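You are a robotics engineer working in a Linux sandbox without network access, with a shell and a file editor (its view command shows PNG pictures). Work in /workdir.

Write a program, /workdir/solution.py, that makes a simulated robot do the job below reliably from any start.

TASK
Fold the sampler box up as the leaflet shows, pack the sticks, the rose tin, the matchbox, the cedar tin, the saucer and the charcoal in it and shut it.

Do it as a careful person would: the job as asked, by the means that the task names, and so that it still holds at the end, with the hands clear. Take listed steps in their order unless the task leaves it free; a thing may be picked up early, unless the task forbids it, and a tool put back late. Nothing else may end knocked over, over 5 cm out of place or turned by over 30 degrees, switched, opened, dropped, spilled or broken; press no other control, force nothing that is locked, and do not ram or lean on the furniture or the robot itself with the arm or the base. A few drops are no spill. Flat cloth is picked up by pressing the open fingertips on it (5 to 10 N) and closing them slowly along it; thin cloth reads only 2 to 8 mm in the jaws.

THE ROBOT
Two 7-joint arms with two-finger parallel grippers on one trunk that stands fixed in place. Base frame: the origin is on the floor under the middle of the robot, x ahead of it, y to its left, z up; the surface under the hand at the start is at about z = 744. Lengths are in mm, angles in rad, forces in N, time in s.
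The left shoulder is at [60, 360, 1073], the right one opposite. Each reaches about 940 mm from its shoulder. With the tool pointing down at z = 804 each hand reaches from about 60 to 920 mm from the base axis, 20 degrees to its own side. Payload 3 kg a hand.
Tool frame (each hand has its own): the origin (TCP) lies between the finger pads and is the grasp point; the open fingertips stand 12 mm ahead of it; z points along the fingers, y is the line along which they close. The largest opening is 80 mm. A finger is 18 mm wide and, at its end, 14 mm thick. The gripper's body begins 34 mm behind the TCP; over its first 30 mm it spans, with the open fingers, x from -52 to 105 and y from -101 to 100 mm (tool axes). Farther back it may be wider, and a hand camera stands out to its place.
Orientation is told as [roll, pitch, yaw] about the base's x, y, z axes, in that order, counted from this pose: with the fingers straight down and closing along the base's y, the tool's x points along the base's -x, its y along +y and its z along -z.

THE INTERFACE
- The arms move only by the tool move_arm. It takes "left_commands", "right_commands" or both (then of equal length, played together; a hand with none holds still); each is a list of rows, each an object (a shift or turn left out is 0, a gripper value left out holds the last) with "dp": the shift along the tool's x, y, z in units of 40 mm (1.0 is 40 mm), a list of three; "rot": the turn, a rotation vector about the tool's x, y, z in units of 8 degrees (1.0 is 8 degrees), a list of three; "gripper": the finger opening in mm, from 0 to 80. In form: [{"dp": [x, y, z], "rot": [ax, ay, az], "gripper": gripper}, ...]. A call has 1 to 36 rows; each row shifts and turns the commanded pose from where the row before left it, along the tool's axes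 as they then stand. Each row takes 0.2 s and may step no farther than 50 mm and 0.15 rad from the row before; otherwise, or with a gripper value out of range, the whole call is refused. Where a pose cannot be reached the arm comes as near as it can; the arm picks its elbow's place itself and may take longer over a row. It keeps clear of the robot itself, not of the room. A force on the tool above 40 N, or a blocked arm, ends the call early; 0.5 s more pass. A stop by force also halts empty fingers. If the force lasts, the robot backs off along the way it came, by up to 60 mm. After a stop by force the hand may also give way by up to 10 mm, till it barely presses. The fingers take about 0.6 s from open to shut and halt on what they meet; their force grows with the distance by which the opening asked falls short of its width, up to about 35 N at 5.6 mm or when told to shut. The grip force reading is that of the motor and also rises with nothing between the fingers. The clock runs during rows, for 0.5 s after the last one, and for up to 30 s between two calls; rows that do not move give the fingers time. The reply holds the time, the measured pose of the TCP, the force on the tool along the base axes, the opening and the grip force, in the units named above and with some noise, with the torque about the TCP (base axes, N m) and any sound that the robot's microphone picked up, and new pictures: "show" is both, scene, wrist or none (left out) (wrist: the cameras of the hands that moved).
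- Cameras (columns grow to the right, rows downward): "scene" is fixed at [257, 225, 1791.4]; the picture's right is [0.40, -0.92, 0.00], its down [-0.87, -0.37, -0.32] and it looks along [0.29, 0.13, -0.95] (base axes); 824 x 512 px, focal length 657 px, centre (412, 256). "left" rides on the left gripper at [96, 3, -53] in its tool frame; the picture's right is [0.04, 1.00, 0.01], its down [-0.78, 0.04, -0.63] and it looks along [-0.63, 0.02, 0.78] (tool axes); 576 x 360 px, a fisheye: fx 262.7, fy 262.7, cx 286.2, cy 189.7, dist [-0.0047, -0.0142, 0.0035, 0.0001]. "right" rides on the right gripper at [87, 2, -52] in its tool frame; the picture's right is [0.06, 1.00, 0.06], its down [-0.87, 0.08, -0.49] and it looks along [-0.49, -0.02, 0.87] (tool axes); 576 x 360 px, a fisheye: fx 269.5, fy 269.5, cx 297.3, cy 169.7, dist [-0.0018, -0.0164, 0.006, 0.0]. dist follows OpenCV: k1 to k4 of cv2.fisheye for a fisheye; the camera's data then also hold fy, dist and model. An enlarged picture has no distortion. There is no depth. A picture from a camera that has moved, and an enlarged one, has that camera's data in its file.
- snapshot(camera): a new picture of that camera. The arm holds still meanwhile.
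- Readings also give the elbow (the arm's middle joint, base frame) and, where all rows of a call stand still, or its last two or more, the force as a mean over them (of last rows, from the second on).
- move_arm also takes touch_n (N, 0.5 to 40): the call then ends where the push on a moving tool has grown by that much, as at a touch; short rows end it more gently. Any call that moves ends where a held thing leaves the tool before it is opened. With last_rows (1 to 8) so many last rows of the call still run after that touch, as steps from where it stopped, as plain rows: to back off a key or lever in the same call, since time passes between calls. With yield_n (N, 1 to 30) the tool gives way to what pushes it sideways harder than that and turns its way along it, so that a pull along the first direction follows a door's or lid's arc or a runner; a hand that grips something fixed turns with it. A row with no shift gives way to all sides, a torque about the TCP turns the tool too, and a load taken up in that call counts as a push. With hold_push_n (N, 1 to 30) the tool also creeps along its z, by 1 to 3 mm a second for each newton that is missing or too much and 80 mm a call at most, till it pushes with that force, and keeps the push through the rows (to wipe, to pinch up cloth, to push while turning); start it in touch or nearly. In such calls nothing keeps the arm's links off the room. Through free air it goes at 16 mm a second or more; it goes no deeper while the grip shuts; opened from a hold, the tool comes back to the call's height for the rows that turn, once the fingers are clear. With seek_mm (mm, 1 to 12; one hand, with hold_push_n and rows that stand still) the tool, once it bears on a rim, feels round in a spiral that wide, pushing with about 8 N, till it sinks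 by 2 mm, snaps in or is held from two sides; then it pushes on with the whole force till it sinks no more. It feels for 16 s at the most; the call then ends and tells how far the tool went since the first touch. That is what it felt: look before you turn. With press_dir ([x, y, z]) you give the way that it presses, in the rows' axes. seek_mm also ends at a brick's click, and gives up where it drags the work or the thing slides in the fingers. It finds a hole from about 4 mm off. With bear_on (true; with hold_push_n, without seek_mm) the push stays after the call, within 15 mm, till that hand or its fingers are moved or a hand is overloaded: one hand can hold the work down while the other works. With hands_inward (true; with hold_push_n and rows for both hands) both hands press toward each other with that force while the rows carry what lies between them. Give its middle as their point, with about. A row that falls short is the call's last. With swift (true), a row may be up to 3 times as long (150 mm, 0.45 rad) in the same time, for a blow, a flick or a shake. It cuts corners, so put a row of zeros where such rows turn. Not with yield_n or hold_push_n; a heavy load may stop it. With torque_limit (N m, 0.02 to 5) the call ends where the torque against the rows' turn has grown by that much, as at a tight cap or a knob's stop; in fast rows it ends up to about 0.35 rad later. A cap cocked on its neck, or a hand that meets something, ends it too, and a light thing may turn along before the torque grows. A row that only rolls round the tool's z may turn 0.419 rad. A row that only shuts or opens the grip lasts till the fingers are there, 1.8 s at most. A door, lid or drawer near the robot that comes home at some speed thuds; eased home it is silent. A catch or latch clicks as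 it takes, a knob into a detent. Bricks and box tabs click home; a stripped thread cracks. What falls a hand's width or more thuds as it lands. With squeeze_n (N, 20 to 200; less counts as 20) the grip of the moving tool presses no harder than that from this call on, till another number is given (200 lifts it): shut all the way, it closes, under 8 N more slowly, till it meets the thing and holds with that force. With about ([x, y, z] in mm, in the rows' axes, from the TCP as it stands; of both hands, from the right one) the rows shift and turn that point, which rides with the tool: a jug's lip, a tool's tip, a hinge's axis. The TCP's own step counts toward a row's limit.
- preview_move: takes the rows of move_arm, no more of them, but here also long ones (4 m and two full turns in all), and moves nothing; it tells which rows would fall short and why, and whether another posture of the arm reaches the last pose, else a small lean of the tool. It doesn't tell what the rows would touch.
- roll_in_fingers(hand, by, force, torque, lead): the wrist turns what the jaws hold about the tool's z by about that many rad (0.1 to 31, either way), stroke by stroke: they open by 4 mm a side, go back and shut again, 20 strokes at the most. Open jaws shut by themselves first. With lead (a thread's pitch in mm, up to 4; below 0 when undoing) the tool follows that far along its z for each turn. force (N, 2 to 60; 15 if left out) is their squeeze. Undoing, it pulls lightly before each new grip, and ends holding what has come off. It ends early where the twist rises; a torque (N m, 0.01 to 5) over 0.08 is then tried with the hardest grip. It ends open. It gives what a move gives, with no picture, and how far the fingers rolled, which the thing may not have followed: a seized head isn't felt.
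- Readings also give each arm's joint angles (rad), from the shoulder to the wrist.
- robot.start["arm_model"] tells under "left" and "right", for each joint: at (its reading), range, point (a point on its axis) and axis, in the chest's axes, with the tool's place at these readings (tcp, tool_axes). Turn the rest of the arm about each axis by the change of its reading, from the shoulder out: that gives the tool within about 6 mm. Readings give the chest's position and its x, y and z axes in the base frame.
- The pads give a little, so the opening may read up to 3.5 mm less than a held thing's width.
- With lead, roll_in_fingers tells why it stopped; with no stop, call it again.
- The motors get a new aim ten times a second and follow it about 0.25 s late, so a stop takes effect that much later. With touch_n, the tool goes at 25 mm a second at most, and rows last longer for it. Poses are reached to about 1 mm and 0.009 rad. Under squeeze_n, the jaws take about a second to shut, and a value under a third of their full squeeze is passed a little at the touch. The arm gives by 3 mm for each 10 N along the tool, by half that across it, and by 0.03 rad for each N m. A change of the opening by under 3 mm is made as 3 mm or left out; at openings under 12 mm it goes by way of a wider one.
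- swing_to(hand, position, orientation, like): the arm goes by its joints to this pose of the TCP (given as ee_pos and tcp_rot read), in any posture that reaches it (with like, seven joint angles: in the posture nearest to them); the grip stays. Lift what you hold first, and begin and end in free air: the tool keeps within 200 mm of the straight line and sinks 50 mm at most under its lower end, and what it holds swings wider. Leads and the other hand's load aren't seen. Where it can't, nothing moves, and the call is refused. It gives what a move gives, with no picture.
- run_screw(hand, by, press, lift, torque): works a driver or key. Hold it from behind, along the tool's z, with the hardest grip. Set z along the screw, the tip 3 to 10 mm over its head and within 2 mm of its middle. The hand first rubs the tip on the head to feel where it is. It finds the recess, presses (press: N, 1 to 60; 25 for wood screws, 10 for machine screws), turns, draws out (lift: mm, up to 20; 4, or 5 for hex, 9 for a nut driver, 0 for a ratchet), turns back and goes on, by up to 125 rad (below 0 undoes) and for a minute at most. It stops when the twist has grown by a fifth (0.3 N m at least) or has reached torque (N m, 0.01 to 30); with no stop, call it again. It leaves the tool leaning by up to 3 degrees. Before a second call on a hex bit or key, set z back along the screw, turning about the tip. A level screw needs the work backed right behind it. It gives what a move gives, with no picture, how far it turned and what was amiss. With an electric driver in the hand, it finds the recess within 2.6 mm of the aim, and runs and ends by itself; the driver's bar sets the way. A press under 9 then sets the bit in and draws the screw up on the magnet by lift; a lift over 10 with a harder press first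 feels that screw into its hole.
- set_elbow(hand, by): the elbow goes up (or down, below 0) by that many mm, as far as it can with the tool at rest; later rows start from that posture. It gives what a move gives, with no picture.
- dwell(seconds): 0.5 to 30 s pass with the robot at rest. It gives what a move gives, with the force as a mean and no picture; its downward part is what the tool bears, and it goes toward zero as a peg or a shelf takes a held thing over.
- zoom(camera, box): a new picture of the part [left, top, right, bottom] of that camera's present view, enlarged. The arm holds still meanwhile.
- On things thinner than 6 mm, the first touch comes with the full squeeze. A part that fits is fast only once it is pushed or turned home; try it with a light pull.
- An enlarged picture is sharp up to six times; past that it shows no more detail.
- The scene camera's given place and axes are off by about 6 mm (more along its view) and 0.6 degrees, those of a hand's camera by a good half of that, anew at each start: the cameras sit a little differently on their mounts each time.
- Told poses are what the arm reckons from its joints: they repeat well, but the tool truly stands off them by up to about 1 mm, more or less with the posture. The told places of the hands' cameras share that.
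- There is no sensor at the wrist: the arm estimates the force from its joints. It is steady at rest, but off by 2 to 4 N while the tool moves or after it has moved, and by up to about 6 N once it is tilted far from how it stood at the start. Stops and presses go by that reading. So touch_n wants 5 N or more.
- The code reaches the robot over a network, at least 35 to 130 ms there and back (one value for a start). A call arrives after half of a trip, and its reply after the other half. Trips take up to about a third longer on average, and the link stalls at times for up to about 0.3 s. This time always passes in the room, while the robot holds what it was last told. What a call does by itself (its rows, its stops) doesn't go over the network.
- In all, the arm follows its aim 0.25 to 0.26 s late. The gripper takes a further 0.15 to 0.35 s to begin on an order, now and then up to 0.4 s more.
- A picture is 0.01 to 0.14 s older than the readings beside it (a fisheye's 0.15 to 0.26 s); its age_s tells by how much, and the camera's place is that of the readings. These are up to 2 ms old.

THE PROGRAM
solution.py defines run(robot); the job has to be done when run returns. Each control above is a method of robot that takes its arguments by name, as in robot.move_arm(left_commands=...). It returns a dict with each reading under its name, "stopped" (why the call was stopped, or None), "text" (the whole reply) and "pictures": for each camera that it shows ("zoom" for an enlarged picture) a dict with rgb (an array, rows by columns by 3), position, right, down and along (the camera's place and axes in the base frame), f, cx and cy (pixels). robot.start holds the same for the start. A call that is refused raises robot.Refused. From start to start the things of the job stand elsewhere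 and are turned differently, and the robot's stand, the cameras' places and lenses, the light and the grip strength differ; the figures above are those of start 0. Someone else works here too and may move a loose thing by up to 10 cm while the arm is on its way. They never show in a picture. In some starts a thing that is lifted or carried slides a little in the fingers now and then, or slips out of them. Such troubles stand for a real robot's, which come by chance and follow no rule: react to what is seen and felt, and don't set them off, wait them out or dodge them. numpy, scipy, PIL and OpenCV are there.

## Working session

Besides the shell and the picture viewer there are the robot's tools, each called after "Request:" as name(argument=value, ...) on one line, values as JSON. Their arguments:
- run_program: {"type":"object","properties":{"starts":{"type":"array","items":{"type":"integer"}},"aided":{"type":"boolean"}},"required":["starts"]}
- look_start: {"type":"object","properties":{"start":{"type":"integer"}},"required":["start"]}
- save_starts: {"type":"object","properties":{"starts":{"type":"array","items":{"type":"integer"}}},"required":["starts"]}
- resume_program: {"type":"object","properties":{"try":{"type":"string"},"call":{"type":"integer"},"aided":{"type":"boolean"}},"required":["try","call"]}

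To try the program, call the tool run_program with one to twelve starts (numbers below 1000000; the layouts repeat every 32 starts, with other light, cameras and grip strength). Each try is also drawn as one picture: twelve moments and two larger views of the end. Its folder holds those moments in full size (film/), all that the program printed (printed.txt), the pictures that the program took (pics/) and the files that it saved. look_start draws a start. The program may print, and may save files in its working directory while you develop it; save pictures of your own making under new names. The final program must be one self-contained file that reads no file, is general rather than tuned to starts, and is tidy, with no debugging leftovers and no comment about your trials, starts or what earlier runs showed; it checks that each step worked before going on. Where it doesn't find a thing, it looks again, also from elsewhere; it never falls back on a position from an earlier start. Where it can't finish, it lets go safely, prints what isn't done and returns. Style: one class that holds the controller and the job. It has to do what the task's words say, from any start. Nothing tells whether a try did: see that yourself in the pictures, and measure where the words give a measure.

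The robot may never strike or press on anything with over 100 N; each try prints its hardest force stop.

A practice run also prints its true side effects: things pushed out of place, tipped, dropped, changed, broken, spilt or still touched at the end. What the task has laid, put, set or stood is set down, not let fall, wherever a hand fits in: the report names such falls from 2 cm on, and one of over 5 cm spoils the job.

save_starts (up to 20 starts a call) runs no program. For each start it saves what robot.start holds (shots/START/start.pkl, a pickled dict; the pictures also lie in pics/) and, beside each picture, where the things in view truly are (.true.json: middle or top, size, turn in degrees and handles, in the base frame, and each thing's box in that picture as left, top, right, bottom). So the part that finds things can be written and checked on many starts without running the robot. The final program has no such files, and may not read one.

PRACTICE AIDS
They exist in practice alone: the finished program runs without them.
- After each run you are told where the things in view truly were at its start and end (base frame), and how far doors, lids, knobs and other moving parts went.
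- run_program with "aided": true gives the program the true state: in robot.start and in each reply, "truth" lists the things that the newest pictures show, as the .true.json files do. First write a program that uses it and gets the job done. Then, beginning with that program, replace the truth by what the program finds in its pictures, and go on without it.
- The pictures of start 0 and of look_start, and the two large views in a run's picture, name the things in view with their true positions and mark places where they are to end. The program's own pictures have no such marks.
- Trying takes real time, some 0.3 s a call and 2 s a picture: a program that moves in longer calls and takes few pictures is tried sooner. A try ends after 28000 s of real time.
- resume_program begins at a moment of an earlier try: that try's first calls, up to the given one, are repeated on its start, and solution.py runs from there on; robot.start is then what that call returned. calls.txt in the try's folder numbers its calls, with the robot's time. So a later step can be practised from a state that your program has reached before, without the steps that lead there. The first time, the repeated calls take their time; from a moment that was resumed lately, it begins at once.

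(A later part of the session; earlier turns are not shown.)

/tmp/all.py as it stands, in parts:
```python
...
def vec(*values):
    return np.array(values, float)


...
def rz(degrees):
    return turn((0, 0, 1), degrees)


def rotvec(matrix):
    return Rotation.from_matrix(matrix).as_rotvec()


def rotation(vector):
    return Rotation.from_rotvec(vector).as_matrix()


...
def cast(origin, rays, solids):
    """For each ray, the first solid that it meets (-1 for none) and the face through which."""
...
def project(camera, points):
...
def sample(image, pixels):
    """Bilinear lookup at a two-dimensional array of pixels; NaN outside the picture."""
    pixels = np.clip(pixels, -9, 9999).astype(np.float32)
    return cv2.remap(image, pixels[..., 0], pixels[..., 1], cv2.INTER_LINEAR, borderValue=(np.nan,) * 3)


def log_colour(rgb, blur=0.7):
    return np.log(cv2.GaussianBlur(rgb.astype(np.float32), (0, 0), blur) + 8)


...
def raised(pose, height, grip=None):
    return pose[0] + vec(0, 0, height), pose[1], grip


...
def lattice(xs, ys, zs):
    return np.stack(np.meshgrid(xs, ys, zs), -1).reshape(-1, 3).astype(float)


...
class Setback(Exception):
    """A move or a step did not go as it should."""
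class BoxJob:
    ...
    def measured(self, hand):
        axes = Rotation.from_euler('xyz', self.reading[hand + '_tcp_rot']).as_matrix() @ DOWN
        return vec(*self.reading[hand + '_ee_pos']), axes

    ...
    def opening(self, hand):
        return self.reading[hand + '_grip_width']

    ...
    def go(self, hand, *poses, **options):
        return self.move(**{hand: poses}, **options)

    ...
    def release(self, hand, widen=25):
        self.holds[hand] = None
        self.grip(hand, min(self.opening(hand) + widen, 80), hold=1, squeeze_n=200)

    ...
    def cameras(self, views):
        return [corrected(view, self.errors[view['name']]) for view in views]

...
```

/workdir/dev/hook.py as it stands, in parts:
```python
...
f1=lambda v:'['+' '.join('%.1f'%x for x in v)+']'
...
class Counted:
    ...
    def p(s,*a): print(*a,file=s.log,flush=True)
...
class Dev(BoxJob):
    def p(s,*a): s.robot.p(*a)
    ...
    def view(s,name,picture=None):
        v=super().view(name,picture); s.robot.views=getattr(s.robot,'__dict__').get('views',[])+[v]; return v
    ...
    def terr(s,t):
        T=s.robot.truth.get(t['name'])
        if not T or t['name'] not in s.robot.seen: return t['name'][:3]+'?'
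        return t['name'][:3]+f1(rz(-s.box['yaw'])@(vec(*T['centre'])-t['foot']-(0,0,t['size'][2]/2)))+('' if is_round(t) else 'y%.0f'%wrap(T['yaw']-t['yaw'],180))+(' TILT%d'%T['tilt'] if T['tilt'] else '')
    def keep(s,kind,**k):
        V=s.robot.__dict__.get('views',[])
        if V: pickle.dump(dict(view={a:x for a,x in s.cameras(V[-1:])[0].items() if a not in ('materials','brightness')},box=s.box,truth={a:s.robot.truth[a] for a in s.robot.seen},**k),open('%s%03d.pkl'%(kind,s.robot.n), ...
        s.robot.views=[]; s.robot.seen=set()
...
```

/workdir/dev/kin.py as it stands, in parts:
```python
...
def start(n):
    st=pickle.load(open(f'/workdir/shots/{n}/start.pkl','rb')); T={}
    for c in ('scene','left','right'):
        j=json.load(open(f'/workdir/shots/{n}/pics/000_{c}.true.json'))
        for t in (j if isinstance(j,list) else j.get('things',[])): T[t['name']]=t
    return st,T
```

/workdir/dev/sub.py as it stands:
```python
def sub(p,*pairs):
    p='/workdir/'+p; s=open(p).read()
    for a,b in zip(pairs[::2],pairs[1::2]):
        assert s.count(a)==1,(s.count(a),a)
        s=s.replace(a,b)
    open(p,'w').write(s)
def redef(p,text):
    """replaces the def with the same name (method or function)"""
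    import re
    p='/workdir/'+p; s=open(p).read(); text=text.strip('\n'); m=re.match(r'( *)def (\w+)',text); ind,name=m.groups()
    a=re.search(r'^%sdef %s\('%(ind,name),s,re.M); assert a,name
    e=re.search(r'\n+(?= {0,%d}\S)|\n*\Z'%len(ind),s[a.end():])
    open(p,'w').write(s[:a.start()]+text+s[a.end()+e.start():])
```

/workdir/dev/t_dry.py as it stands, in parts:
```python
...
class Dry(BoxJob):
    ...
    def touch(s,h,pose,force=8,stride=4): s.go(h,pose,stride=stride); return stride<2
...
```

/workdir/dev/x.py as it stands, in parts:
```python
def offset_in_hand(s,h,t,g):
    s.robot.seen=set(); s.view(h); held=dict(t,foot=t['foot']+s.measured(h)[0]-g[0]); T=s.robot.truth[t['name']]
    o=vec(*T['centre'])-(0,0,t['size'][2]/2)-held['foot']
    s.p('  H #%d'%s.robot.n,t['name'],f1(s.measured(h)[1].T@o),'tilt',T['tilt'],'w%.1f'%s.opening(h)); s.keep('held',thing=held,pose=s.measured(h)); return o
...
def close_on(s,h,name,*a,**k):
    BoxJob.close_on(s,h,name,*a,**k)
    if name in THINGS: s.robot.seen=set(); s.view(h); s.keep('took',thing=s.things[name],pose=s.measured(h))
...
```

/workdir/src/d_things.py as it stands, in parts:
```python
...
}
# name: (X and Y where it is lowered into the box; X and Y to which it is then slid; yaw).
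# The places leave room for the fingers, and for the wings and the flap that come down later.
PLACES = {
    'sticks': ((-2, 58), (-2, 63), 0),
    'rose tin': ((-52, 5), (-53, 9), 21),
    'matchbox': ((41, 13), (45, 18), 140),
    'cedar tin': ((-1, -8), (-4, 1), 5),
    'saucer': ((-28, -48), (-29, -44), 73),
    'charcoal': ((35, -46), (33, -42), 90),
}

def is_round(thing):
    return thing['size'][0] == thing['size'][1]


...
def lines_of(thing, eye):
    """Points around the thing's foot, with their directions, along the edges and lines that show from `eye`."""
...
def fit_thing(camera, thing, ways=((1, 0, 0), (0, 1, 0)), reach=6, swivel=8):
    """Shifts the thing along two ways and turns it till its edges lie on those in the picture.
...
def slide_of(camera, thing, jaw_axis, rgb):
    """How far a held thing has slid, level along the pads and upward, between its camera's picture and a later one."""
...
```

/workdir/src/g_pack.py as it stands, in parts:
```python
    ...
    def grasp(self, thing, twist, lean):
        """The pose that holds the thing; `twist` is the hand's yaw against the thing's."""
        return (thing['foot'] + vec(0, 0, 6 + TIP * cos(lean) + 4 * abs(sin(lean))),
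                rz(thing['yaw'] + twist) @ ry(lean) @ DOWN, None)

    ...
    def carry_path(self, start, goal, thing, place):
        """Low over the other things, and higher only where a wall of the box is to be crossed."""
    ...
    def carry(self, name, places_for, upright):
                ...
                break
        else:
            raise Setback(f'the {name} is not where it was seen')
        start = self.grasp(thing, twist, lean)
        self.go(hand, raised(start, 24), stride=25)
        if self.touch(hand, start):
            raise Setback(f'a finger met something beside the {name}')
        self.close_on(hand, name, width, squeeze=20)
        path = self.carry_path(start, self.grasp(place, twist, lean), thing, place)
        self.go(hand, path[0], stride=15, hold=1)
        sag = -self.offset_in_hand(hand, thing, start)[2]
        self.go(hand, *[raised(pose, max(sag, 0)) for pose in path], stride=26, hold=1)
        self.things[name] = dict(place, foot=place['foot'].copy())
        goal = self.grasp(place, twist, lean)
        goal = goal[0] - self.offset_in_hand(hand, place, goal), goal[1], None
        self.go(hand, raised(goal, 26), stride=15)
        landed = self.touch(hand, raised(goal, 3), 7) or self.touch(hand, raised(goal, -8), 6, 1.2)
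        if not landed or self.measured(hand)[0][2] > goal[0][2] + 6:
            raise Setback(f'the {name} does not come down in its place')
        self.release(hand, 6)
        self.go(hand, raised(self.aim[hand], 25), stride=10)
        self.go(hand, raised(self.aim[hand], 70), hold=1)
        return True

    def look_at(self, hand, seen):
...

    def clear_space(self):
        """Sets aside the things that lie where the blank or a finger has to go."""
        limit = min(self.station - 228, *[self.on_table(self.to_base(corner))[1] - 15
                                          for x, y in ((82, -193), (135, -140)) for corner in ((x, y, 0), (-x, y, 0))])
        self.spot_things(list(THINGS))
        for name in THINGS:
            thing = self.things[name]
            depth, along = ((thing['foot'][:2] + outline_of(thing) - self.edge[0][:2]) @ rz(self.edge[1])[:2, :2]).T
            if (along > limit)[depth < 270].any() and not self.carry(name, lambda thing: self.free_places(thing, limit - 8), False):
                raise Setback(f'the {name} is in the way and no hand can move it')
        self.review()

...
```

```bash
cd /workdir; cat dev/build dev/hook.py dev/x.py dev/lg; cat dev/t_dry.py
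```

```text
#!/bin/bash
# build [final] | build [TRY CALL [NEXTSTEP]] ; env STOP=step, X=extra.py
cd /workdir
if [ "$1" = final ]; then cat src/*.py > solution.py; else cat src/*.py dev/hook.py $X > solution.py
[ -n "$MF" ] && echo "MAXFAIL=$MF" >> solution.py
[ -n "$STOP" ] && echo "STOP='$STOP'" >> solution.py
[ -n "$2" ] && python3 -c "
import pickle
s=pickle.loads(pickle.load(open('runs/$1/states.pkl','rb'))[$2])
if '$3': s['next']='$3'
print('STATE=',repr(pickle.dumps(s)))" >> solution.py; fi
python3 -m py_compile solution.py


# ---- dev only ----
import pickle, time, traceback, sys
np.set_printoptions(suppress=True, precision=1, linewidth=200)
STATE=None; STOP=None; MAXFAIL=3
TN={'near side':'left side','far side':'right side','near front ear':'left front ear','far front ear':'right front ear','near back ear':'left back ear','far back ear':'right back ear','near wing':'left lid wing','far wing':'right lid wing','flap':'lid flap'}
SH={n:''.join(w[0] for w in n.split()).upper() if ' ' in n else n for n in HINGES}; SH['far wing']='FWg'; SH['near wing']='NWg'
f1=lambda v:'['+' '.join('%.1f'%x for x in v)+']'
f0=lambda v:'['+' '.join('%.0f'%x for x in v)+']'
class Counted:
    def __init__(s,robot,n): s._r=robot; s.n=n; s.start=robot.start; s.Refused=robot.Refused; s.truth={}; s.seen=set(); s.take(robot.start); s.log=open('log.txt','w')
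    def p(s,*a): print(*a,file=s.log,flush=True)
    def take(s,r):
        for t in r.get('truth') or []: s.truth[t['name']]=t; s.seen.add(t['name'])
    def __getattr__(s,k):
        f=getattr(s._r,k)
        def g(**kw):
            s.n+=1
            try: r=f(**kw)
            except s.Refused as e: s.p('  ! refused',k,str(e)[:200]); raise
            s.take(r)
            if k in ('move_arm','swing_to'):
                extra=[l for l in r['text'].split('\n') if not l.startswith(('time','left_','right_','chest','left joints','right joints','stops so far','stopped in'))]
                if extra: s.p('  ! #%d'%s.n,str(extra)[:260])
            return r
        return g
class Dev(BoxJob):
    def p(s,*a): s.robot.p(*a)
    def where(s):
        f=sys._getframe(2)
        while f.f_code.co_name in ('go','grip','move','travel','touch','release','close_on'): f=f.f_back
        return '%s:%d'%(f.f_code.co_name[:14],f.f_lineno-f.f_code.co_firstlineno)
    def hand(s,h):
        p,R=s.measured(h); return '%s%s F%s w%.1f'%(h[0],f0(s.to_box(p+R[:,2]*12)),f0(rz(-s.box['yaw'])@s.force(h)),s.opening(h))
    def move(s,left=(),right=(),**k):
        try: return super().move(left,right,**k)
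        finally: s.p('    m #%d'%s.robot.n,s.where(),*[s.hand(h) for h,w in zip(HANDS,(left,right)) if w or np.linalg.norm(s.force(h))>7],'c%.0f'%clearance(*[balls(s.arms[h],s.joints(h)[None]) for h in HANDS])[0])
    def travel(s,h,*a,**k):
        super().travel(h,*a,**k); s.p('    m #%d travel'%s.robot.n,s.hand(h),f1(s.reading[h+'_joint angles']),f0(s.reading[h+'_elbow']))
    def view(s,name,picture=None):
        v=super().view(name,picture); s.robot.views=getattr(s.robot,'__dict__').get('views',[])+[v]; return v
    def report(s,tag,extra=''):
        T=s.robot.truth; seen=s.robot.seen; o=[]
        if 'sampler box' in seen:
            t=T['sampler box']; o.append('err%s y%.1f'%(f1(s.to_box(vec(*t['centre']))-(0,0,1.5)),t['yaw']-s.box['yaw'])+(' TILT%d'%t['tilt'] if t['tilt'] else ''))
        for n in HINGES:
            k='sampler box '+TN.get(n,n); t=T[k]['now'] if k in seen else None
            shown=s.robot.__dict__.setdefault('shown',{}); old=shown.get(n,(0,0)); cur=(s.box[n],old[1] if t is None else t)
            if max(abs(cur[0]-old[0]),abs(cur[1]-old[1]))>2.5: shown[n]=cur; o.append('%s=%.0f'%(SH[n],s.box[n])+('' if t is not None and abs(t-s.box[n])<1.6 else '?' if t is None else '(%.0f)'%t))
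        s.p('  L #%d'%s.robot.n,tag,extra,*o)
        V=s.robot.__dict__.get('views',[]); ims=[]
        for v in V:
            cam=corrected(v,s.errors[v['name']]); im=v['rgb'].copy(); ids,px,nr,kind=expected_edges(cam,s.box,v['blockers']); off=seek_edges(v,px,nr,kind,np.full(len(px),4.))
            for p,o_ in zip(px,off): cv2.circle(im,tuple(np.int32(p*16).tolist()),14,(0,255,0) if abs(o_)<3 else (0,80,255),-1,shift=4)
            cv2.putText(im,'%d %s'%(s.robot.n,tag),(4,14),0,.5,(255,255,0),1); ims.append(cv2.resize(im,(576,360)))
        if ims: cv2.imwrite('fit%03d.jpg'%s.robot.n,np.hstack(ims[-4:])[:,:,::-1])
        if V: pickle.dump(dict(views=[{k:x for k,x in v.items() if k not in ('materials','brightness')} for v in V],box=s.box,before=getattr(s,'before',None),errors=s.errors,edge=s.edge,truth={k:T[k] for k in seen}),open('look%03d.pkl'%s.robot.n,'wb'))
        s.robot.views=[]; s.robot.seen=set()
    def look(s,*hands,**k):
        s.robot.seen=set(); s.robot.views=[]; b=dict(s.box); s.before=(b,k); r=super().look(*hands,**k)
        s.report(s.where(),'%.2f mv%s'%(r,f0([*(rz(-b['yaw'])@vec(s.box['x']-b['x'],s.box['y']-b['y'],0))[:2],s.box['yaw']-b['yaw']]))); return r
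    def terr(s,t):
        T=s.robot.truth.get(t['name'])
        if not T or t['name'] not in s.robot.seen: return t['name'][:3]+'?'
        return t['name'][:3]+f1(rz(-s.box['yaw'])@(vec(*T['centre'])-t['foot']-(0,0,t['size'][2]/2)))+('' if is_round(t) else 'y%.0f'%wrap(T['yaw']-t['yaw'],180))+(' TILT%d'%T['tilt'] if T['tilt'] else '')
    def keep(s,kind,**k):
        V=s.robot.__dict__.get('views',[])
        if V: pickle.dump(dict(view={a:x for a,x in s.cameras(V[-1:])[0].items() if a not in ('materials','brightness')},box=s.box,truth={a:s.robot.truth[a] for a in s.robot.seen},**k),open('%s%03d.pkl'%(kind,s.robot.n),'wb'))
        s.robot.views=[]; s.robot.seen=set()
    def spot_things(s,names):
        try: super().spot_things(names)
        finally: s.p('  S #%d'%s.robot.n,*[s.terr(s.things[n]) for n in names if n in s.things]); s.keep('spot')
    def look_at(s,h,seen):
        s.robot.seen=set(); t=seen
        try: t=super().look_at(h,seen); return t
        finally: s.p('  A #%d'%s.robot.n,h[0],s.terr(t),'mv%.0f'%np.linalg.norm(t['foot']-seen['foot'])); s.keep('at',seen=seen,thing=t)
    def offset_in_hand(s,h,t,g):
        s.robot.seen=set(); o=super().offset_in_hand(h,t,g); held=dict(t,foot=t['foot']+s.measured(h)[0]-g[0])
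        s.p('  H #%d'%s.robot.n,f1(rz(-s.box['yaw'])@o),s.terr(dict(held,foot=held['foot']+o)),'w%.1f'%s.opening(h)); s.keep('held',thing=held,pose=s.measured(h)); return o
    def let_go(s):
        e=sys.exc_info()[1]; s.p('!! SETBACK',str(e)[:150],[(f.name,f.lineno) for f in traceback.extract_tb(e.__traceback__)[1:4]] if e else '')
        s.peek('setback',*HANDS,'scene'); s.fails=getattr(s,'fails',0)+1
        if s.fails>MAXFAIL: raise RuntimeError('dev stop')
        super().let_go()
    def pack(s,n):
        super().pack(n); s.robot.seen=set(); s.view(min(HANDS,key=lambda h:np.linalg.norm(s.to_box(s.aim[h][0])))); s.p('  P #%d'%s.robot.n,*[s.terr(s.things[k]) for k in (s.packed if len(s.packed)==6 else [n])]); s.keep('packed',things=s.things)
    def survey(s):
        super().survey(); s.report('survey','edge %.0f skew %.1f leaf %.0f'%(s.from_edge(),s.box['yaw']-s.edge[1],s.leaflet)+('(%s)'%f0(s.on_table(vec(*s.robot.truth['box leaflet']['centre']))[:2]-(0,210)) if 'box leaflet' in s.robot.truth else ''))
def run(robot):
    st=pickle.loads(STATE) if STATE else None
    robot=Counted(robot,st['n'] if st else 0); states={}
    if st: job=Dev.__new__(Dev); job.__dict__.update(st['job']); job.robot=robot; job.reading=robot.start
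    else: job=Dev(robot)
    t0=time.time()
    try:
        for k,step in enumerate(job.steps()):
            if st and step.__name__!=st['next'] and not states: continue
            if k and (states or not st): job.reading=robot.dwell(seconds=0.5)
            states[robot.n]=pickle.dumps(dict(n=robot.n,next=step.__name__,job={a:b for a,b in job.__dict__.items() if a not in ('robot','reading')}))
            robot.p('==',step.__name__,'MARK',robot.n,'%.0fs'%(time.time()-t0))
            if step.__name__==STOP: break
            job.attempt(step)
        else:
            job.reading=robot.dwell(seconds=0.5); robot.p('== END MARK',robot.n,'%.0fs'%(time.time()-t0))
            states[robot.n]=pickle.dumps(dict(n=robot.n,next=None,job={a:b for a,b in job.__dict__.items() if a not in ('robot','reading')}))
    except Exception as e:
        robot.p('!! FAIL',repr(e),[(f.name,f.lineno) for f in traceback.extract_tb(e.__traceback__)[1:]])
        for h in HANDS: robot.p('  ! q',h,job.reading[h+'_joint angles'])
        robot.views=[]; robot.seen=set(); [job.view(n) for n in (*HANDS,'scene')]; job.report('fail')
    finally: pickle.dump(states,open('states.pkl','wb'))
def peek(s,tag,*cams):
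    s.robot.seen=set(); s.robot.views=[]; [s.view(c) for c in cams or HANDS]; s.report(tag)
Dev.peek=peek

def offset_in_hand(s,h,t,g):
    s.robot.seen=set(); s.view(h); held=dict(t,foot=t['foot']+s.measured(h)[0]-g[0]); T=s.robot.truth[t['name']]
    o=vec(*T['centre'])-(0,0,t['size'][2]/2)-held['foot']
    s.p('  H #%d'%s.robot.n,t['name'],f1(s.measured(h)[1].T@o),'tilt',T['tilt'],'w%.1f'%s.opening(h)); s.keep('held',thing=held,pose=s.measured(h)); return o
Dev.offset_in_hand=offset_in_hand
def close_on(s,h,name,*a,**k):
    BoxJob.close_on(s,h,name,*a,**k)
    if name in THINGS: s.robot.seen=set(); s.view(h); s.keep('took',thing=s.things[name],pose=s.measured(h))
Dev.close_on=close_on
#!/bin/bash
# lg [N last runs] : short logs ; env M=1 shows moves, FROM=step, T=tail lines
cd /workdir; for D in $(ls -d runs/* | tail -${1:-1}); do echo "#### $D"; sed -n "/${FROM:-==}/,\$p" $D/log.txt | ( [ -n "$M" ] && cat || grep -v '^    m' ) | cut -c1-${CUT:-230} | tail -${T:-200}; tail -3 $D/printed.txt | cut -c1-200; done
# kinematic dry run of the job on all layouts
from load import *
import traceback
ED=pickle.load(open('/workdir/dev/edges.pkl','rb'))
class Fake:
    class Refused(Exception): pass
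    def __init__(s,st):
        s.start=st; s.A={h:arm_of(st,h) for h in HANDS}; s.q={h:s.A[h]['at'][None].copy() for h in HANDS}; s.w={h:80 for h in HANDS}
        s.cmd={h:tuple(x[0] for x in forward(s.A[h],s.q[h])[:2]) for h in HANDS}; s.worst={}; s.tag=''; s.t=0
    def note(s,k,v):
        if v<s.worst.get((s.tag,k),1e9): s.worst[s.tag,k]=v
    def check(s):
        B={h:balls(s.A[h],s.q[h]) for h in HANDS}; s.note('clear',clearance(B['left'],B['right'])[0]-40)
        for h in HANDS:
            q=s.q[h][0]; s.note('lim'+h[0],(np.minimum(q-s.A[h]['range'][:,0],s.A[h]['range'][:,1]-q).min()-.1)*100)
            s.note('wall',off_wall(s.A[h],s.q[h])[0]*30+10); p,R=s.cmd[h]; C=np.array([(x,y,z) for x,y,z in ((30,100,-34),(-30,100,-34),(30,-100,-34),(-30,-100,-34),(-52,0,-36),(112,0,-48),(0,100,-100),(0,-100,-100))])@R.T+p
            X=(C-s.e[0])@rz(s.e[1])[:,0]; Y=(C-s.e[0])@rz(s.e[1])[:,1]; Z=C[:,2]-s.e[0][2]
            s.note('leaf'+h[0],np.where((Y>s.leaf-4)&(Z<270),(316+.65*Z-X)*.84-5,99).min()); s.note('plat'+h[0],np.hypot(np.maximum(C[:,0]-165,0),np.maximum(C[:,2]-740,0)).min()-10)
    def reply(s,stopped=None):
        r=dict(stopped=stopped,text='')
        for h in HANDS:
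            p,R=(x[0] for x in forward(s.A[h],s.q[h])[:2])
            r.update({h+'_ee_pos':p,h+'_tcp_rot':Rotation.from_matrix(R@DOWN).as_euler('xyz'),h+'_wrist_force':(0,0,0),h+'_grip_width':s.w[h],h+'_joint angles':s.q[h][0]})
        return r
    def move_arm(s,**k):
        rows={h:k[h+'_commands'] for h in HANDS if h+'_commands' in k}; s.t+=.6
        for rr in zip(*rows.values()):
            s.t+=.2
            for h,r in zip(rows,rr):
                p,R=s.cmd[h]; s.cmd[h]=(p+R@vec(*r['dp'])*40,R@rotation(np.radians(vec(*r['rot'])*8))); s.w[h]=r['gripper']
                q,m=solve(s.A[h],s.q[h],s.cmd[h],3); s.note('jump'+h[0],(.6-abs(q-s.q[h]).max())*100); s.q[h]=q
            s.check()
        return s.reply()
    def swing_to(s,hand,position,orientation,like):
        s.q[hand]=np.array([like]); s.cmd[hand]=(vec(*position),Rotation.from_euler('xyz',orientation).as_matrix()@DOWN); s.check(); s.t+=2; return s.reply()
    def dwell(s,seconds): return s.reply()
_gp=good_postures; _cf=comfort; LAST={}
def comfort(arm,joints,other):
    _,_,pt,J=forward(arm,joints); e=pt[:,3]-arm['point'][0]
    LAST['t'].append(np.array([np.minimum(joints-arm['range'][:,0],arm['range'][:,1]-joints).min(1),np.linalg.svd(J,compute_uv=False)[:,-1],clearance(balls(arm,joints),other) if other else 99+0*e[:,0],pt[:,3,1],e[:,2],LAST['m'][:len(e)]*-1 if len(LAST['m'])==len(e) else 0*e[:,0]])); LAST['q']=joints
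    c=_cf(arm,joints,other); LAST['c'].append(c+100*LAST['t'][-1][5]); return c
_so=solve
def solve(*a): r=_so(*a); LAST['m']=r[1]; return r
def good_postures(arm,now,poses,*a):
    LAST.update(t=[],c=[]); r=_gp(arm,now,poses,*a)
    if not r and a and len(sys.argv)>1:
        if not LAST['t']: print('   no IK, spare',[round(spare_reach(arm,p)) for p in poses])
        else: c=np.array(LAST['c']); k=c.min(0).argmax(); print('   lim,sv,clear,ey,ez,miss',np.array(LAST['t'])[:,:,k].min(0).round(3).tolist(),'at',c[:,k].argmin(),'of',len(c),LAST['q'][k],[round(spare_reach(arm,p)) for p in poses])
    return r
import load; load.comfort=comfort; load.solve=solve; load.good_postures=good_postures
class Dry(BoxJob):
    def spot_things(s,names):
        s.park('left'); mid=(s.leaflet-TABLE_END+s.station-150)/2; s.travel('right',s.within_reach('right',(s.table_point(260,mid,290),rz(s.edge[1])@DOWN,None)))
    def look_at(s,h,seen): s.notes.append(h[0].upper()*(h=='left')+seen['name'][:2]); return seen
    def offset_in_hand(s,*a): return np.zeros(3)
    def tilted_point(s,*a,**k): return 135.5,50,25
    def close_on(s,h,name,*a,**k): s.grip(h,0); s.holds[h]=name,0
    def touch(s,h,pose,force=8,stride=4): s.go(h,pose,stride=stride); return stride<2
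    def require(s,*a): pass
    def best_place(s,t):
        b=super().best_place(t); d=s.on_table(vec(b['x'],b['y'],0))[0]; k=b['yaw']-s.edge[1]; n='%.0f'%d+('/%.0f'%k if abs(k)>1 else '')
        s.notes.append('.' if n==getattr(s,'ln',0) else n); s.ln=n; return b
    def look(s,*h,expect=None,**k): s.box.update(expect or {}); return 1
def dry(n):
    st,T=shot(n); f=Fake(st); j=Dry(f); j.box=truebox(T); j.edge=f.e=(ED[n][0]+7*rz(ED[n][1])[:,0],ED[n][1]); o=[]; j.notes=[]
    j.things={k:dict(name=k,size=THINGS[k][0],yaw=T[k]['yaw'],foot=vec(*T[k]['centre'][:2],j.box['z'])) for k in THINGS}; j.edge[0][2]=j.box['z']
    j.leaflet=f.leaf=find_leaflet([mkview(st['pictures'][c],c,j.box) for c in HANDS],j.edge); j.arms['right']['wall'],=j.walls()[1]; f.A=j.arms; j.station=j.on_table(j.to_base((0,0,0)))[1]; j.station+=j.toward_middle(50)
    for h,y,sg in (('left',200,-1),('right',-130,1)): j.travel(h,j.within_reach(h,j.pose((0,y,100),rz(sg*90))))
    for step in j.steps()[1:]:
        f.tag=step.__name__
        try: step()
        except Setback as e: o.append('FAIL %s %s %s'%(f.tag,e,[x.lineno for x in traceback.extract_tb(e.__traceback__)[1:3]])); break
    return '%d %.0fs '%(n,f.t)+' '.join([','.join(j.notes).replace(',.','.')]+o+['%s:%s%.0f'%(a[-9:],b,v) for (a,b),v in f.worst.items() if v<0])
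if __name__=='__main__':
    from multiprocessing import Pool
    for l in Pool(2).imap(dry,[int(a) for a in sys.argv[1:]] or range(32)): print(l,flush=True)
```

```bash
cd /workdir; cat src/b_vision.py; cat dev/pack2.py | head -70
```

```text
# ---------------------------------------------------------------------------------------------
# Cameras
# ---------------------------------------------------------------------------------------------

def camera_axes(camera):
    return np.array([camera['right'], camera['down'], camera['along']], float).T


def fisheye(camera, angle):
    k = camera['dist']
    return angle * (1 + k[0] * angle ** 2 + k[1] * angle ** 4 + k[2] * angle ** 6 + k[3] * angle ** 8)


def project(camera, points):
    local = (points - camera['position']) @ camera_axes(camera)
    if camera.get('model') == 'fisheye':
        radius = np.maximum(np.linalg.norm(local[..., :2], axis=-1), 1e-9)
        scale = fisheye(camera, np.minimum(np.arctan2(radius, local[..., 2]), 1.5)) / radius
    else:
        scale = 1 / np.maximum(local[..., 2], 1.0)
    focal = vec(camera['f'], camera.get('fy', camera['f']))
    return vec(camera['cx'], camera['cy']) - 0.5 + focal * local[..., :2] * scale[..., None]


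def rays(camera, pixels):
    flat = (pixels + 0.5 - vec(camera['cx'], camera['cy'])) / vec(camera['f'], camera.get('fy', camera['f']))
    radius = np.maximum(np.linalg.norm(flat, axis=-1, keepdims=True), 1e-9)
    angle = np.arctan(radius)
    if camera.get('model') == 'fisheye':
        angle = radius.copy()
        for _ in range(4):
            angle -= fisheye(camera, angle) - radius
    return np.concatenate([flat / radius * np.sin(angle), np.cos(angle)], -1) @ camera_axes(camera).T


def sample(image, pixels):
    """Bilinear lookup at a two-dimensional array of pixels; NaN outside the picture."""
    pixels = np.clip(pixels, -9, 9999).astype(np.float32)
    return cv2.remap(image, pixels[..., 0], pixels[..., 1], cv2.INTER_LINEAR, borderValue=(np.nan,) * 3)


def log_colour(rgb, blur=0.7):
    return np.log(cv2.GaussianBlur(rgb.astype(np.float32), (0, 0), blur) + 8)


def find_blank(camera, height):
    """Best match (score, box state) for the flat blank's outline anywhere in front of the robot."""
    cell = 3.0
    xs, ys = np.arange(100, 1100, cell), np.arange(-650, 1000, cell)
    grid = np.stack([*np.meshgrid(xs, ys), np.full((len(ys), len(xs)), height)], -1)
    colour = log_colour(camera['rgb'])
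    pale = cv2.GaussianBlur(sample(2 * colour[..., 2] - colour[..., 0], project(camera, grid)), (0, 0), 1.0)
    slope = np.nan_to_num(np.stack([cv2.Sobel(pale, -1, 1, 0), cv2.Sobel(pale, -1, 0, 1)], -1) / 8)
    slope = cv2.GaussianBlur(slope / (np.linalg.norm(slope, axis=-1, keepdims=True) + 0.1), (0, 0), 1.0)
    best = (0.0, None)
    middle, half = vec(0, 75), 100
    for yaw in np.arange(-60, 76, 1.5):
        axes = rz(yaw)[:2, :2]
        shape = np.zeros((2 * half + 1, 2 * half + 1), np.float32)
        for panel in PANELS.values():
            cv2.fillPoly(shape, [np.int32(16 * ((panel[3] - middle) @ axes.T / cell + half))], 1.0, shift=4)
        shape = cv2.morphologyEx(shape, cv2.MORPH_CLOSE, np.ones((3, 3)))
        outline = np.stack([cv2.Sobel(shape, -1, 1, 0), cv2.Sobel(shape, -1, 0, 1)], -1)
        scores = cv2.matchTemplate(slope, outline / np.linalg.norm(outline, axis=-1).sum(), cv2.TM_CCORR)
        _, score, _, (column, row) = cv2.minMaxLoc(scores)
        if score > best[0]:
            best = score, flat_box(*(vec(xs[column + half], ys[row + half]) - axes @ middle), height, yaw)
    return best


def corrected(camera, error):
    """The camera shifted by error[:3] and turned by error[3:], both in its own axes."""
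    axes = camera_axes(camera)
    right, down, along = (axes @ rotation(np.radians(error[3:]))).T
    return dict(camera, position=camera['position'] + axes @ error[:3], right=right, down=down, along=along)


def tint_of(colour):
    """Red over green and green over blue, in logarithms: the same in light and in shade."""
    return colour[..., :2] - colour[..., 1:]


def ramp(value, low, high):
    return np.clip((value - low) / (high - low), 0, 1)


def on_level(camera, pixels, height):
    """The points at this height that the pixels show."""
    sight = rays(camera, pixels)
    return camera['position'] + sight * (height - camera['position'][2]) / np.minimum(sight[..., 2:], -1e-3)


def box_solids(box):
    frames = panel_frames(box)
    return [placed(solid, *frames[piece[0]]) for solid, piece in zip(PIECE_SOLIDS, PIECES)]


def pixel_grid(camera, spacing):
    """Evenly spread pixels, short of the lens's dark rim, and their rays."""
    height, width = camera['rgb'].shape[:2]
    pixels = np.stack(np.meshgrid(np.arange(4, width, spacing), np.arange(4, height, spacing)), -1).reshape(-1, 2)
    sight = rays(camera, pixels)
    inside = sight @ camera['along'] > cos(56)
    return pixels[inside], sight[inside]


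def palette_of(camera, box, blockers, palette):
    """The tints of the card's white and of the table in this picture, where it shows enough of them."""
    pixels, sight = pixel_grid(camera, 10)
    first, face = cast(camera['position'], sight, box_solids(box) + blockers)
    origin, axes = panel_frames(box)['floor']
    x, y, _ = ((on_level(camera, pixels, box['z']) - origin) @ axes).T
    white = (first >= 0) & (first < len(PANELS)) & (face == 0)
    wood = (first < 0) & (x > -55) & (x < 150) & (y > -330) & (y < 420)
    tint = tint_of(log_colour(camera['rgb'], 1.5))[pixels[:, 1], pixels[:, 0]]
    return [np.median(tint[mask], 0) if mask.sum() >= 25 else old for mask, old in zip((white, wood), palette)]


def materials(rgb, palette):
    """How much each pixel looks like the card's white inside, its red outside, and the table."""
    white, wood = palette
    colour = log_colour(rgb)
    tint = tint_of(colour) - white
    warmth = tint @ (wood - white) / max((wood - white) @ (wood - white), 0.015)
    lit = ramp(colour[..., 1], math.log(45), math.log(70))
    red = ramp(tint[..., 0] - tint[..., 1], 0.3, 0.55) * ramp(tint[..., 0], 0.15, 0.3)
    return np.stack([lit * (1 - red) * np.clip(1 - warmth, 0, 1.1), red,
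                     lit * (1 - red) * ramp(warmth, 0.3, 0.7)], -1).astype(np.float32)


def search_box(cameras, box, trials):
    """Coarse search for the box state whose white and red areas match the pictures best.

    trials lists, one after the other, a part of the state and the changes to try for it.
    """
    samples = []
    for camera in cameras:
        pixels, sight = pixel_grid(camera, 8)
        free = cast(camera['position'], sight, camera['blockers'])[0] < 0
        white, red, _ = cv2.blur(camera['materials'], (5, 5))[pixels[free, 1], pixels[free, 0]].T
        samples.append((camera['position'], sight[free], 2 * white + red - 1, 2 * red + white - 1))

    def agreement(state):
        solids, total = box_solids(state)[:len(PANELS)], 0
        for origin, sight, as_white, as_red in samples:
            first, face = cast(origin, sight, solids)
            total += np.where(face == 0, as_white, as_red)[first >= 0].sum()
        return total

    for name, changes in trials:
        states = [dict(box, **{name: box[name] + change}) for change in changes
                  if name not in HINGES or -12 < box[name] + change < 180 or not change]
        box = max(states, key=lambda state: agreement(state) - 0.5 * min(abs(state[name] - box[name]), 70))
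    return box


def expected_edges(camera, box, blockers):
    """Edge samples at which white or red should end in this picture.

    Gives their numbers, pixels, normals (out of that colour) and materials (0 white, 1 red).
    """
    points, directions = edges_at(box)
    pixels = project(camera, points)
    tangents = project(camera, points + directions) - pixels
    lengths = np.linalg.norm(tangents, axis=1)
    height, width = camera['rgb'].shape[:2]
    sight = points - camera['position']
    distance = np.linalg.norm(sight, axis=1)
    ids = np.flatnonzero((pixels > 6).all(1) & (pixels < (width - 6, height - 6)).all(1)
                         & (sight @ camera['along'] > cos(60) * distance) & (lengths * distance > 0.3 * camera['f']))
    pixels, normals = pixels[ids], tangents[ids, ::-1] * (1, -1) / lengths[ids, None]
    probes = pixels[:, None] + vec(-3, -0.3, 0.3, 3)[:, None] * normals[:, None]
    first, face = (a.reshape(-1, 4) for a in cast(camera['position'], rays(camera, probes).reshape(-1, 3),
                                                  box_solids(box) + blockers))
    card = np.isin(first, [k for k, piece in enumerate(PIECES) if piece[4]])
    visible = (first[:, 1:3] == EDGE_PIECES[ids, None]).any(1) & (first < len(PIECES)).all(1)
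    found = []
    for material, shown in enumerate((card & (face == 0), card & (face > 0))):
        for sign, pattern in ((1, (1, 1, 0, 0)), (-1, (0, 0, 1, 1))):
            keep = visible & (shown == pattern).all(1)
            found.append((ids[keep], pixels[keep], sign * normals[keep], np.full(keep.sum(), material)))
    return [np.concatenate(column) for column in zip(*found)]


def seek_edges(view, pixels, normals, kinds, reach):
    """How far along its normal each expected edge really is, in pixels; NaN where it isn't found."""
    if not len(pixels):
        return np.zeros(0)
    steps = np.arange(-math.ceil(reach.max()) - 4, math.ceil(reach.max()) + 5)
    line = pixels[:, None] + steps[:, None] * normals[:, None]
    rows = np.arange(len(pixels))
    shown = sample(view['materials'], line)[rows, :, kinds]
    inside = (shown[:, 1:-7] + shown[:, 2:-6] + shown[:, 3:-5]) / 3
    outside = (shown[:, 5:-3] + shown[:, 6:-2] + shown[:, 7:-1]) / 3
    offsets = steps[4:-4] / reach[:, None]
    contrast = np.nan_to_num(inside - outside) * (abs(offsets) <= 1)
    coarse = (contrast * (1 - 0.3 * offsets ** 2)).argmax(1)
    brightness = np.nan_to_num(sample(view['brightness'], line)) * np.where(kinds, -1, 1)[:, None]
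    near = coarse[:, None] + np.arange(2, 6)
    fall = np.maximum(brightness[rows[:, None], near] - brightness[rows[:, None], near + 1], 0.5) ** 2
    fine = (fall * (steps[near] + 0.5)).sum(1) / fall.sum(1)
    return np.where(contrast[rows, coarse] > 0.45, fine, np.nan)


def fit_box(views, box, slack, errors, camera_slack=None, reaches=(14, 9, 6, 4, 2.5, 2)):
    """Adjusts the box state, and the errors of the cameras in camera_slack, to the views.

    slack tells how far each named part of the state may be off. Returns the state, the errors
    and the share of the expected edges that were found.
    """
    camera_slack = camera_slack or {}
    names = list(slack)
    spread = np.concatenate([[slack[name] for name in names], *camera_slack.values()])

    def unpack(change):
        state = dict(box, **{name: box[name] + step for name, step in zip(names, change)})
        steps = dict(zip(camera_slack, change[len(names):].reshape(-1, 6)))
        return state, {name: error + steps.get(name, 0) for name, error in errors.items()}

    def misses(change, matches):
        state, mounts = unpack(change)
        return np.concatenate([((project(corrected(view, mounts[view['name']]), edges_at(state, ids)[0]) - goals)
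                                * normals).sum(1) / unit for view, ids, goals, normals, unit in matches])

    change = np.zeros(len(spread))
    prior = np.diag(spread ** -2.0)
    for reach in reaches:
        state, mounts = unpack(change)
        matches, expected = [], 0
        for view in views:
            camera = corrected(view, mounts[view['name']])
            ids, pixels, normals, kinds = expected_edges(camera, state, view['blockers'])
            unit = np.maximum(camera['f'] / np.linalg.norm(edges_at(state, ids)[0] - camera['position'], axis=1), 1.0)
            offsets = seek_edges(view, pixels, normals, kinds, reach * unit)
            keep = np.isfinite(offsets)
            matches.append((view, ids[keep], (pixels + offsets[:, None] * normals)[keep], normals[keep], unit[keep]))
            expected += len(ids)
        miss = misses(change, matches)
        slopes = np.stack([(misses(change + 0.01 * step, matches) - miss) / 0.01 for step in np.eye(len(change))], 1)
        for _ in range(6):
            weights = 0.5 / (1 + (miss / (0.3 * reach)) ** 2)
            stiffness = slopes.T @ (weights[:, None] * slopes) + prior
            step = -np.linalg.solve(stiffness, slopes.T @ (weights * miss) + prior @ change)
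            change, miss = change + step, miss + slopes @ step
    return *unpack(change), (abs(miss) < 1.2).sum() / max(expected, 30)


def find_table_edge(cameras, box):
    """The table's near edge: a point on it, and the yaw of the way from it across the table."""
    origin, axes = panel_frames(box)['floor']
    across, along = np.meshgrid(np.arange(-300, -40, 2.0), np.arange(-450, 520, 8.0))
    best = (0.0, None, None)
    for skew in np.arange(-45, 45.1, 0.5):
        points = np.stack([across, along, 0 * across], -1) @ rz(skew).T
        covered = (abs(points[..., 0]) < 143) & (points[..., 1] > -200) & (points[..., 1] < 347)
        score = 0
        for camera in cameras:
            wood = sample(camera['materials'], project(camera, origin + points @ axes.T))[..., 2]
            wood[covered] = np.nan
            score = score + np.nansum(wood[:, 24:] * wood[:, 14:-10] * (1 - wood[:, 10:-14]) * (1 - wood[:, :-24]), 0)
        if score.max() > best[0]:
            best = score.max(), origin + axes @ rz(skew) @ vec(across[0, score.argmax() + 12], 0, 0), box['yaw'] + skew
    return best


import numpy as np, sys, time
from scipy.optimize import minimize
# name, half length (across the jaws' x), half width (closing), round
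IT=[('sticks',57.5,13,0),('rose',24,24,1),('match',26.5,18,0),('cedar',24,24,1),('saucer',24,24,1),('char',26,17,0)]
def rect(c,a,hl,hw):
    u=np.array([np.cos(a),np.sin(a)]); v=np.array([-u[1],u[0]]); return ('r',c,u,v,hl,hw)
def ext(s,d): return s[4]*abs(s[2]@d)+s[5]*abs(s[3]@d) if s[0]=='r' else s[2]
def dist(a,b):
    if a[0]=='c' and b[0]=='c': return np.hypot(*(a[1]-b[1]))-a[2]-b[2]
    if a[0]=='c': a,b=b,a
    d=b[1]-a[1]
    if b[0]=='c':
        q=np.array([abs(d@a[2])-a[4],abs(d@a[3])-a[5]]); return np.hypot(*np.maximum(q,0))+min(q.max(),0)-b[2]
    return max(abs(d@n)-ext(a,n)-ext(b,n) for n in (a[2],a[3],b[2],b[3]))
EX,EY=np.eye(2)

def cons(x,order):
    g=[];S=[];m=x[-1]
    for i in order:
        n,hl,hw,r=IT[i]; a=x[5*i+2]/30; v=np.array([-np.sin(a),np.cos(a)])
        for share,need in ((1,m),(.5,1),(0,1.5)):
            c=x[5*i:5*i+2]+share*x[5*i+3:5*i+5]
            s=('c',c,hl) if r else rect(c,a,hl,hw); h=[]
            if share==0: g+=[76.5-c[0]-ext(s,EX),76.5+c[0]-ext(s,EX),76-c[1]-ext(s,EY),c[1]+68-ext(s,EY)]
            if share==1: h+=[85-c[0]-ext(s,EX),85+c[0]-ext(s,EX),77-c[1]-ext(s,EY),c[1]+78-ext(s,EY)]
            F=[rect(c+k*v*(hw+7+(share==0)),a,9,7) for k in (-1,1)]
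            if share!=.5:
                for k in (-1,1):
                    f=rect(c+k*v*(hw+13+(share==0)),a,10,13); h+=[85-f[1][0]-ext(f,EX),85+f[1][0]-ext(f,EX),f[1][1]+78-ext(f,EY)]
                    h+=[dist(f,rect(np.array([q*60,90.]),0,34,13)) for q in (-1,1)]
            for o in S: h+=[dist(s,o)]+[dist(f,o) for f in F]
            g+=[k-need for k in h]
        S.append(s)
    return np.array(g)
rng=np.random.default_rng(int(sys.argv[1])); best=-9; t=time.time(); order=list(range(6))
W=np.r_[np.tile([0,0,0,1,1],6),0]*2e-4
while time.time()-t<1500:
    x=np.r_[np.c_[rng.uniform(-50,50,(6,2)),rng.uniform(0,94,6),np.zeros((6,2))].ravel(),-5]
    x[:3]=[(0,55,0),(10,55,0),(-10,55,0),(0,-40,0),(45,0,47)][rng.integers(5)]
    r=minimize(lambda x:-x[-1]+W@x**2,x,jac=lambda x:-np.eye(31)[-1]+2*W*x,constraints=dict(type='ineq',fun=cons,args=(order,)),method='SLSQP',options=dict(maxiter=50))
    m=r.x[-1]
    if cons(r.x,order).min()>-.3 and m>best-0.5: best=max(best,m); print('%.1f'%m,[(IT[i][0],*np.round(r.x[5*i:5*i+2]).astype(int).tolist(),round(np.degrees(r.x[5*i+2]/30)%180),*np.round(r.x[5*i+3:5*i+5]).astype(int).tolist()) for i in order],flush=True)
```

```bash
cd /workdir; cat dev/sub.py; dev/py <<'EOF'
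from sub import *
sub('../src/d_things.py',
'''# name: (X and Y where it is lowered into the box; X and Y to which it is then slid; yaw).
# The places leave room for the fingers, and for the wings and the flap that come down later.
PLACES = {
    'sticks': ((-2, 58), (-2, 63), 0),
    'rose tin': ((-52, 5), (-53, 9), 21),
    'matchbox': ((41, 13), (45, 18), 140),
    'cedar tin': ((-1, -8), (-4, 1), 5),
    'saucer': ((-28, -48), (-29, -44), 73),
    'charcoal': ((35, -46), (33, -42), 90),
}''',
'''# name: (X and Y in the box; yaw; how far beside that place it is lowered, clear of its neighbours).
# The places leave room for the fingers, and for the wings and the flap that come down later.
PLACES = {
    'sticks': ((-2, 63), 0, (0, -5)),
    'rose tin': ((-53, 9), 21, (1, -4)),
    'matchbox': ((45, 18), 140, (-4, -5)),
    'cedar tin': ((-4, 1), 5, (3, -9)),
    'saucer': ((-29, -44), 73, (1, -4)),
    'charcoal': ((33, -42), 90, (2, -4)),
}''')
redef('../src/d_things.py','''def fit_thing(camera, thing):
    """Shifts and turns the thing till its edges lie on those in the picture.

    Returns how clear these edges are, from 0 to 1, and the thing.
    """
    points, directions = lines_of(thing, camera['position'])
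    shown = cast(camera['position'], thing['foot'] + points - camera['position'], camera['blockers'])[0] < 0
    points, directions = points[shown], directions[shown]
    if len(points) < 10:
        return 0.0, thing
    tangents = project(camera, thing['foot'] + points + directions) - project(camera, thing['foot'] + points)
    normals = tangents[:, ::-1] * (1, -1) / np.linalg.norm(tangents, axis=1, keepdims=True)
    scale = camera['f'] / np.linalg.norm(thing['foot'] - camera['position'])
    colour = log_colour(camera['rgb'])
    best = np.zeros(3)
    for step, shifts, turns in ((1.0, range(-6, 7), range(-8, 9, 2)), (0.3, range(-4, 5), range(-6, 7, 2))):
        trials = best + step * lattice(shifts, shifts, (0,) if is_round(thing) else turns)
        turned = points @ rotation(np.outer(np.radians(-trials[:, 2]), (0, 0, 1)))
        pixels = project(camera, (thing['foot'] + trials * (1, 1, 0))[:, None] + turned)
        probe = normals * max(1.2, 0.7 * step * scale)
        across = np.array([sample(colour, pixels + side * probe) for side in (-1, 0, 1)])
        contrast = np.linalg.norm(np.nan_to_num(np.diff(across, axis=0)), axis=-1).sum(0)
        scores = (contrast / (contrast + 0.25)).mean(1)
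        best = trials[scores.argmax()]
    return scores.max(), dict(thing, foot=thing['foot'] + best * (1, 1, 0), yaw=thing['yaw'] + best[2])
''')
sub('../src/g_pack.py',
'''        path = self.carry_path(start, self.grasp(place, twist, lean), thing, place)
        self.go(hand, path[0], stride=15, hold=1)
        sag = -self.offset_in_hand(hand, thing, start)[2]
        self.go(hand, *[raised(pose, max(sag, 0)) for pose in path], stride=26, hold=1)
        self.things[name] = dict(place, foot=place['foot'].copy())
        goal = self.grasp(place, twist, lean)
        goal = goal[0] - self.offset_in_hand(hand, place, goal), goal[1], None
        self.go(hand, raised(goal, 26), stride=15)
        landed = self.touch(hand, raised(goal, 3), 7) or self.touch(hand, raised(goal, -8), 6, 1.2)
        if not landed or self.measured(hand)[0][2] > goal[0][2] + 6:
            raise Setback(f'the {name} does not come down in its place')
        self.release(hand, 6)
        self.go(hand, raised(self.aim[hand], 25), stride=10)
        self.go(hand, raised(self.aim[hand], 70), hold=1)
        return True
''',
'''        taken = *self.cameras([self.view(hand)]), thing, start[1][:, 1]
        aside = place.pop('aside', 0)
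        position, axes, _ = self.grasp(place, twist, lean)
        path = self.carry_path(start, (position + aside, axes), thing, place)
        self.go(hand, path[0], stride=15, hold=1)
        sag = -self.slide_in_hand(hand, taken)[2]
        self.go(hand, *[raised(pose, max(sag, 0)) for pose in path], stride=26, hold=1)
        self.set_down(hand, (position - self.slide_in_hand(hand, taken), axes, None), aside)
        self.things[name] = place
        return True

    def set_down(self, hand, goal, aside):
        """Lowers what the hand holds beside its place, brings it over just clear of the ground and lets it down."""
        beside = goal[0] + aside, goal[1]
        self.go(hand, raised(beside, 28), stride=15)
        if self.touch(hand, raised(beside, 3), 7) and self.measured(hand)[0][2] > goal[0][2] + 8:
            raise Setback(f'the {self.holds[hand][0]} does not come down in its place')
        self.go(hand, raised(beside, 3), raised(goal, 3), stride=3)
        self.touch(hand, raised(goal, -8), 6, 1.2)
        self.release(hand, 4)
        self.go(hand, raised(self.aim[hand], 25), stride=10)
        self.go(hand, raised(self.aim[hand], 70), hold=1)
''')
s=open('../src/g_pack.py').read(); a=s.index('    def offset_in_hand'); b=s.index('    def clear_space')
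s=s[:a]+'''    def slide_in_hand(self, hand, taken):
        """How far the held thing has slid since it was taken."""
        camera, thing, jaw_axis = taken
        if self.opening(hand) < thing['size'][1] - 8:
            raise Setback(f'the {thing["name"]} slipped out of the fingers')
        (along, up, _), _ = slide_of(camera, thing, jaw_axis, self.view(hand)['rgb'])
        return along * np.cross(self.aim[hand][1][:, 1], (0, 0, 1)) + vec(0, 0, up)

'''+s[b:]
open('../src/g_pack.py','w').write(s)
s=open('hook.py').read(); a=s.index('    def offset_in_hand'); b=s.index('    def let_go')
s=s[:a]+'''    def close_on(s,h,*a,**k):
        super().close_on(h,*a,**k); s.took=s.measured(h)
    def slide_in_hand(s,h,taken):
        s.robot.seen=set(); o=super().slide_in_hand(h,taken); t=taken[1]; p,R=s.measured(h); Q=R@s.took[1].T
        held=dict(t,foot=p+Q@(t['foot']-s.took[0]),yaw=t['yaw']+np.degrees(rotvec(Q)[2]))
        s.p('  H #%d'%s.robot.n,f1(rz(-s.box['yaw'])@o),s.terr(dict(held,foot=held['foot']+o)),'w%.1f'%s.opening(h)); s.keep('held',thing=held,pose=s.measured(h)); return o
'''+s[b:]
open('hook.py','w').write(s)
sub('t_dry.py','def offset_in_hand(s,*a): return np.zeros(3)','def slide_in_hand(s,*a): return np.zeros(3)\n    def view(s,*a): return None\n    def cameras(s,v): return v')
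open('x.py','w').write('')
EOF
MF=0 dev/build 074_start21 295
```

```text
def sub(p,*pairs):
    p='/workdir/'+p; s=open(p).read()
    for a,b in zip(pairs[::2],pairs[1::2]):
        assert s.count(a)==1,(s.count(a),a)
        s=s.replace(a,b)
    open(p,'w').write(s)
def redef(p,text):
    """replaces the def with the same name (method or function)"""
    import re
    p='/workdir/'+p; s=open(p).read(); text=text.strip('\n'); m=re.match(r'( *)def (\w+)',text); ind,name=m.groups()
    a=re.search(r'^%sdef %s\('%(ind,name),s,re.M); assert a,name
    e=re.search(r'\n+(?= {0,%d}\S)|\n*\Z'%len(ind),s[a.end():])
    open(p,'w').write(s[:a.start()]+text+s[a.end()+e.start():])Traceback (most recent call last):
  File "<stdin>", line 2, in <module>
  File "/workdir/dev/sub.py", line 2, in sub
    p='/workdir/'+p; s=open(p).read()
                       ~~~~^^^
FileNotFoundError: [Errno 2] No such file or directory: '/workdir/../src/d_things.py'
```

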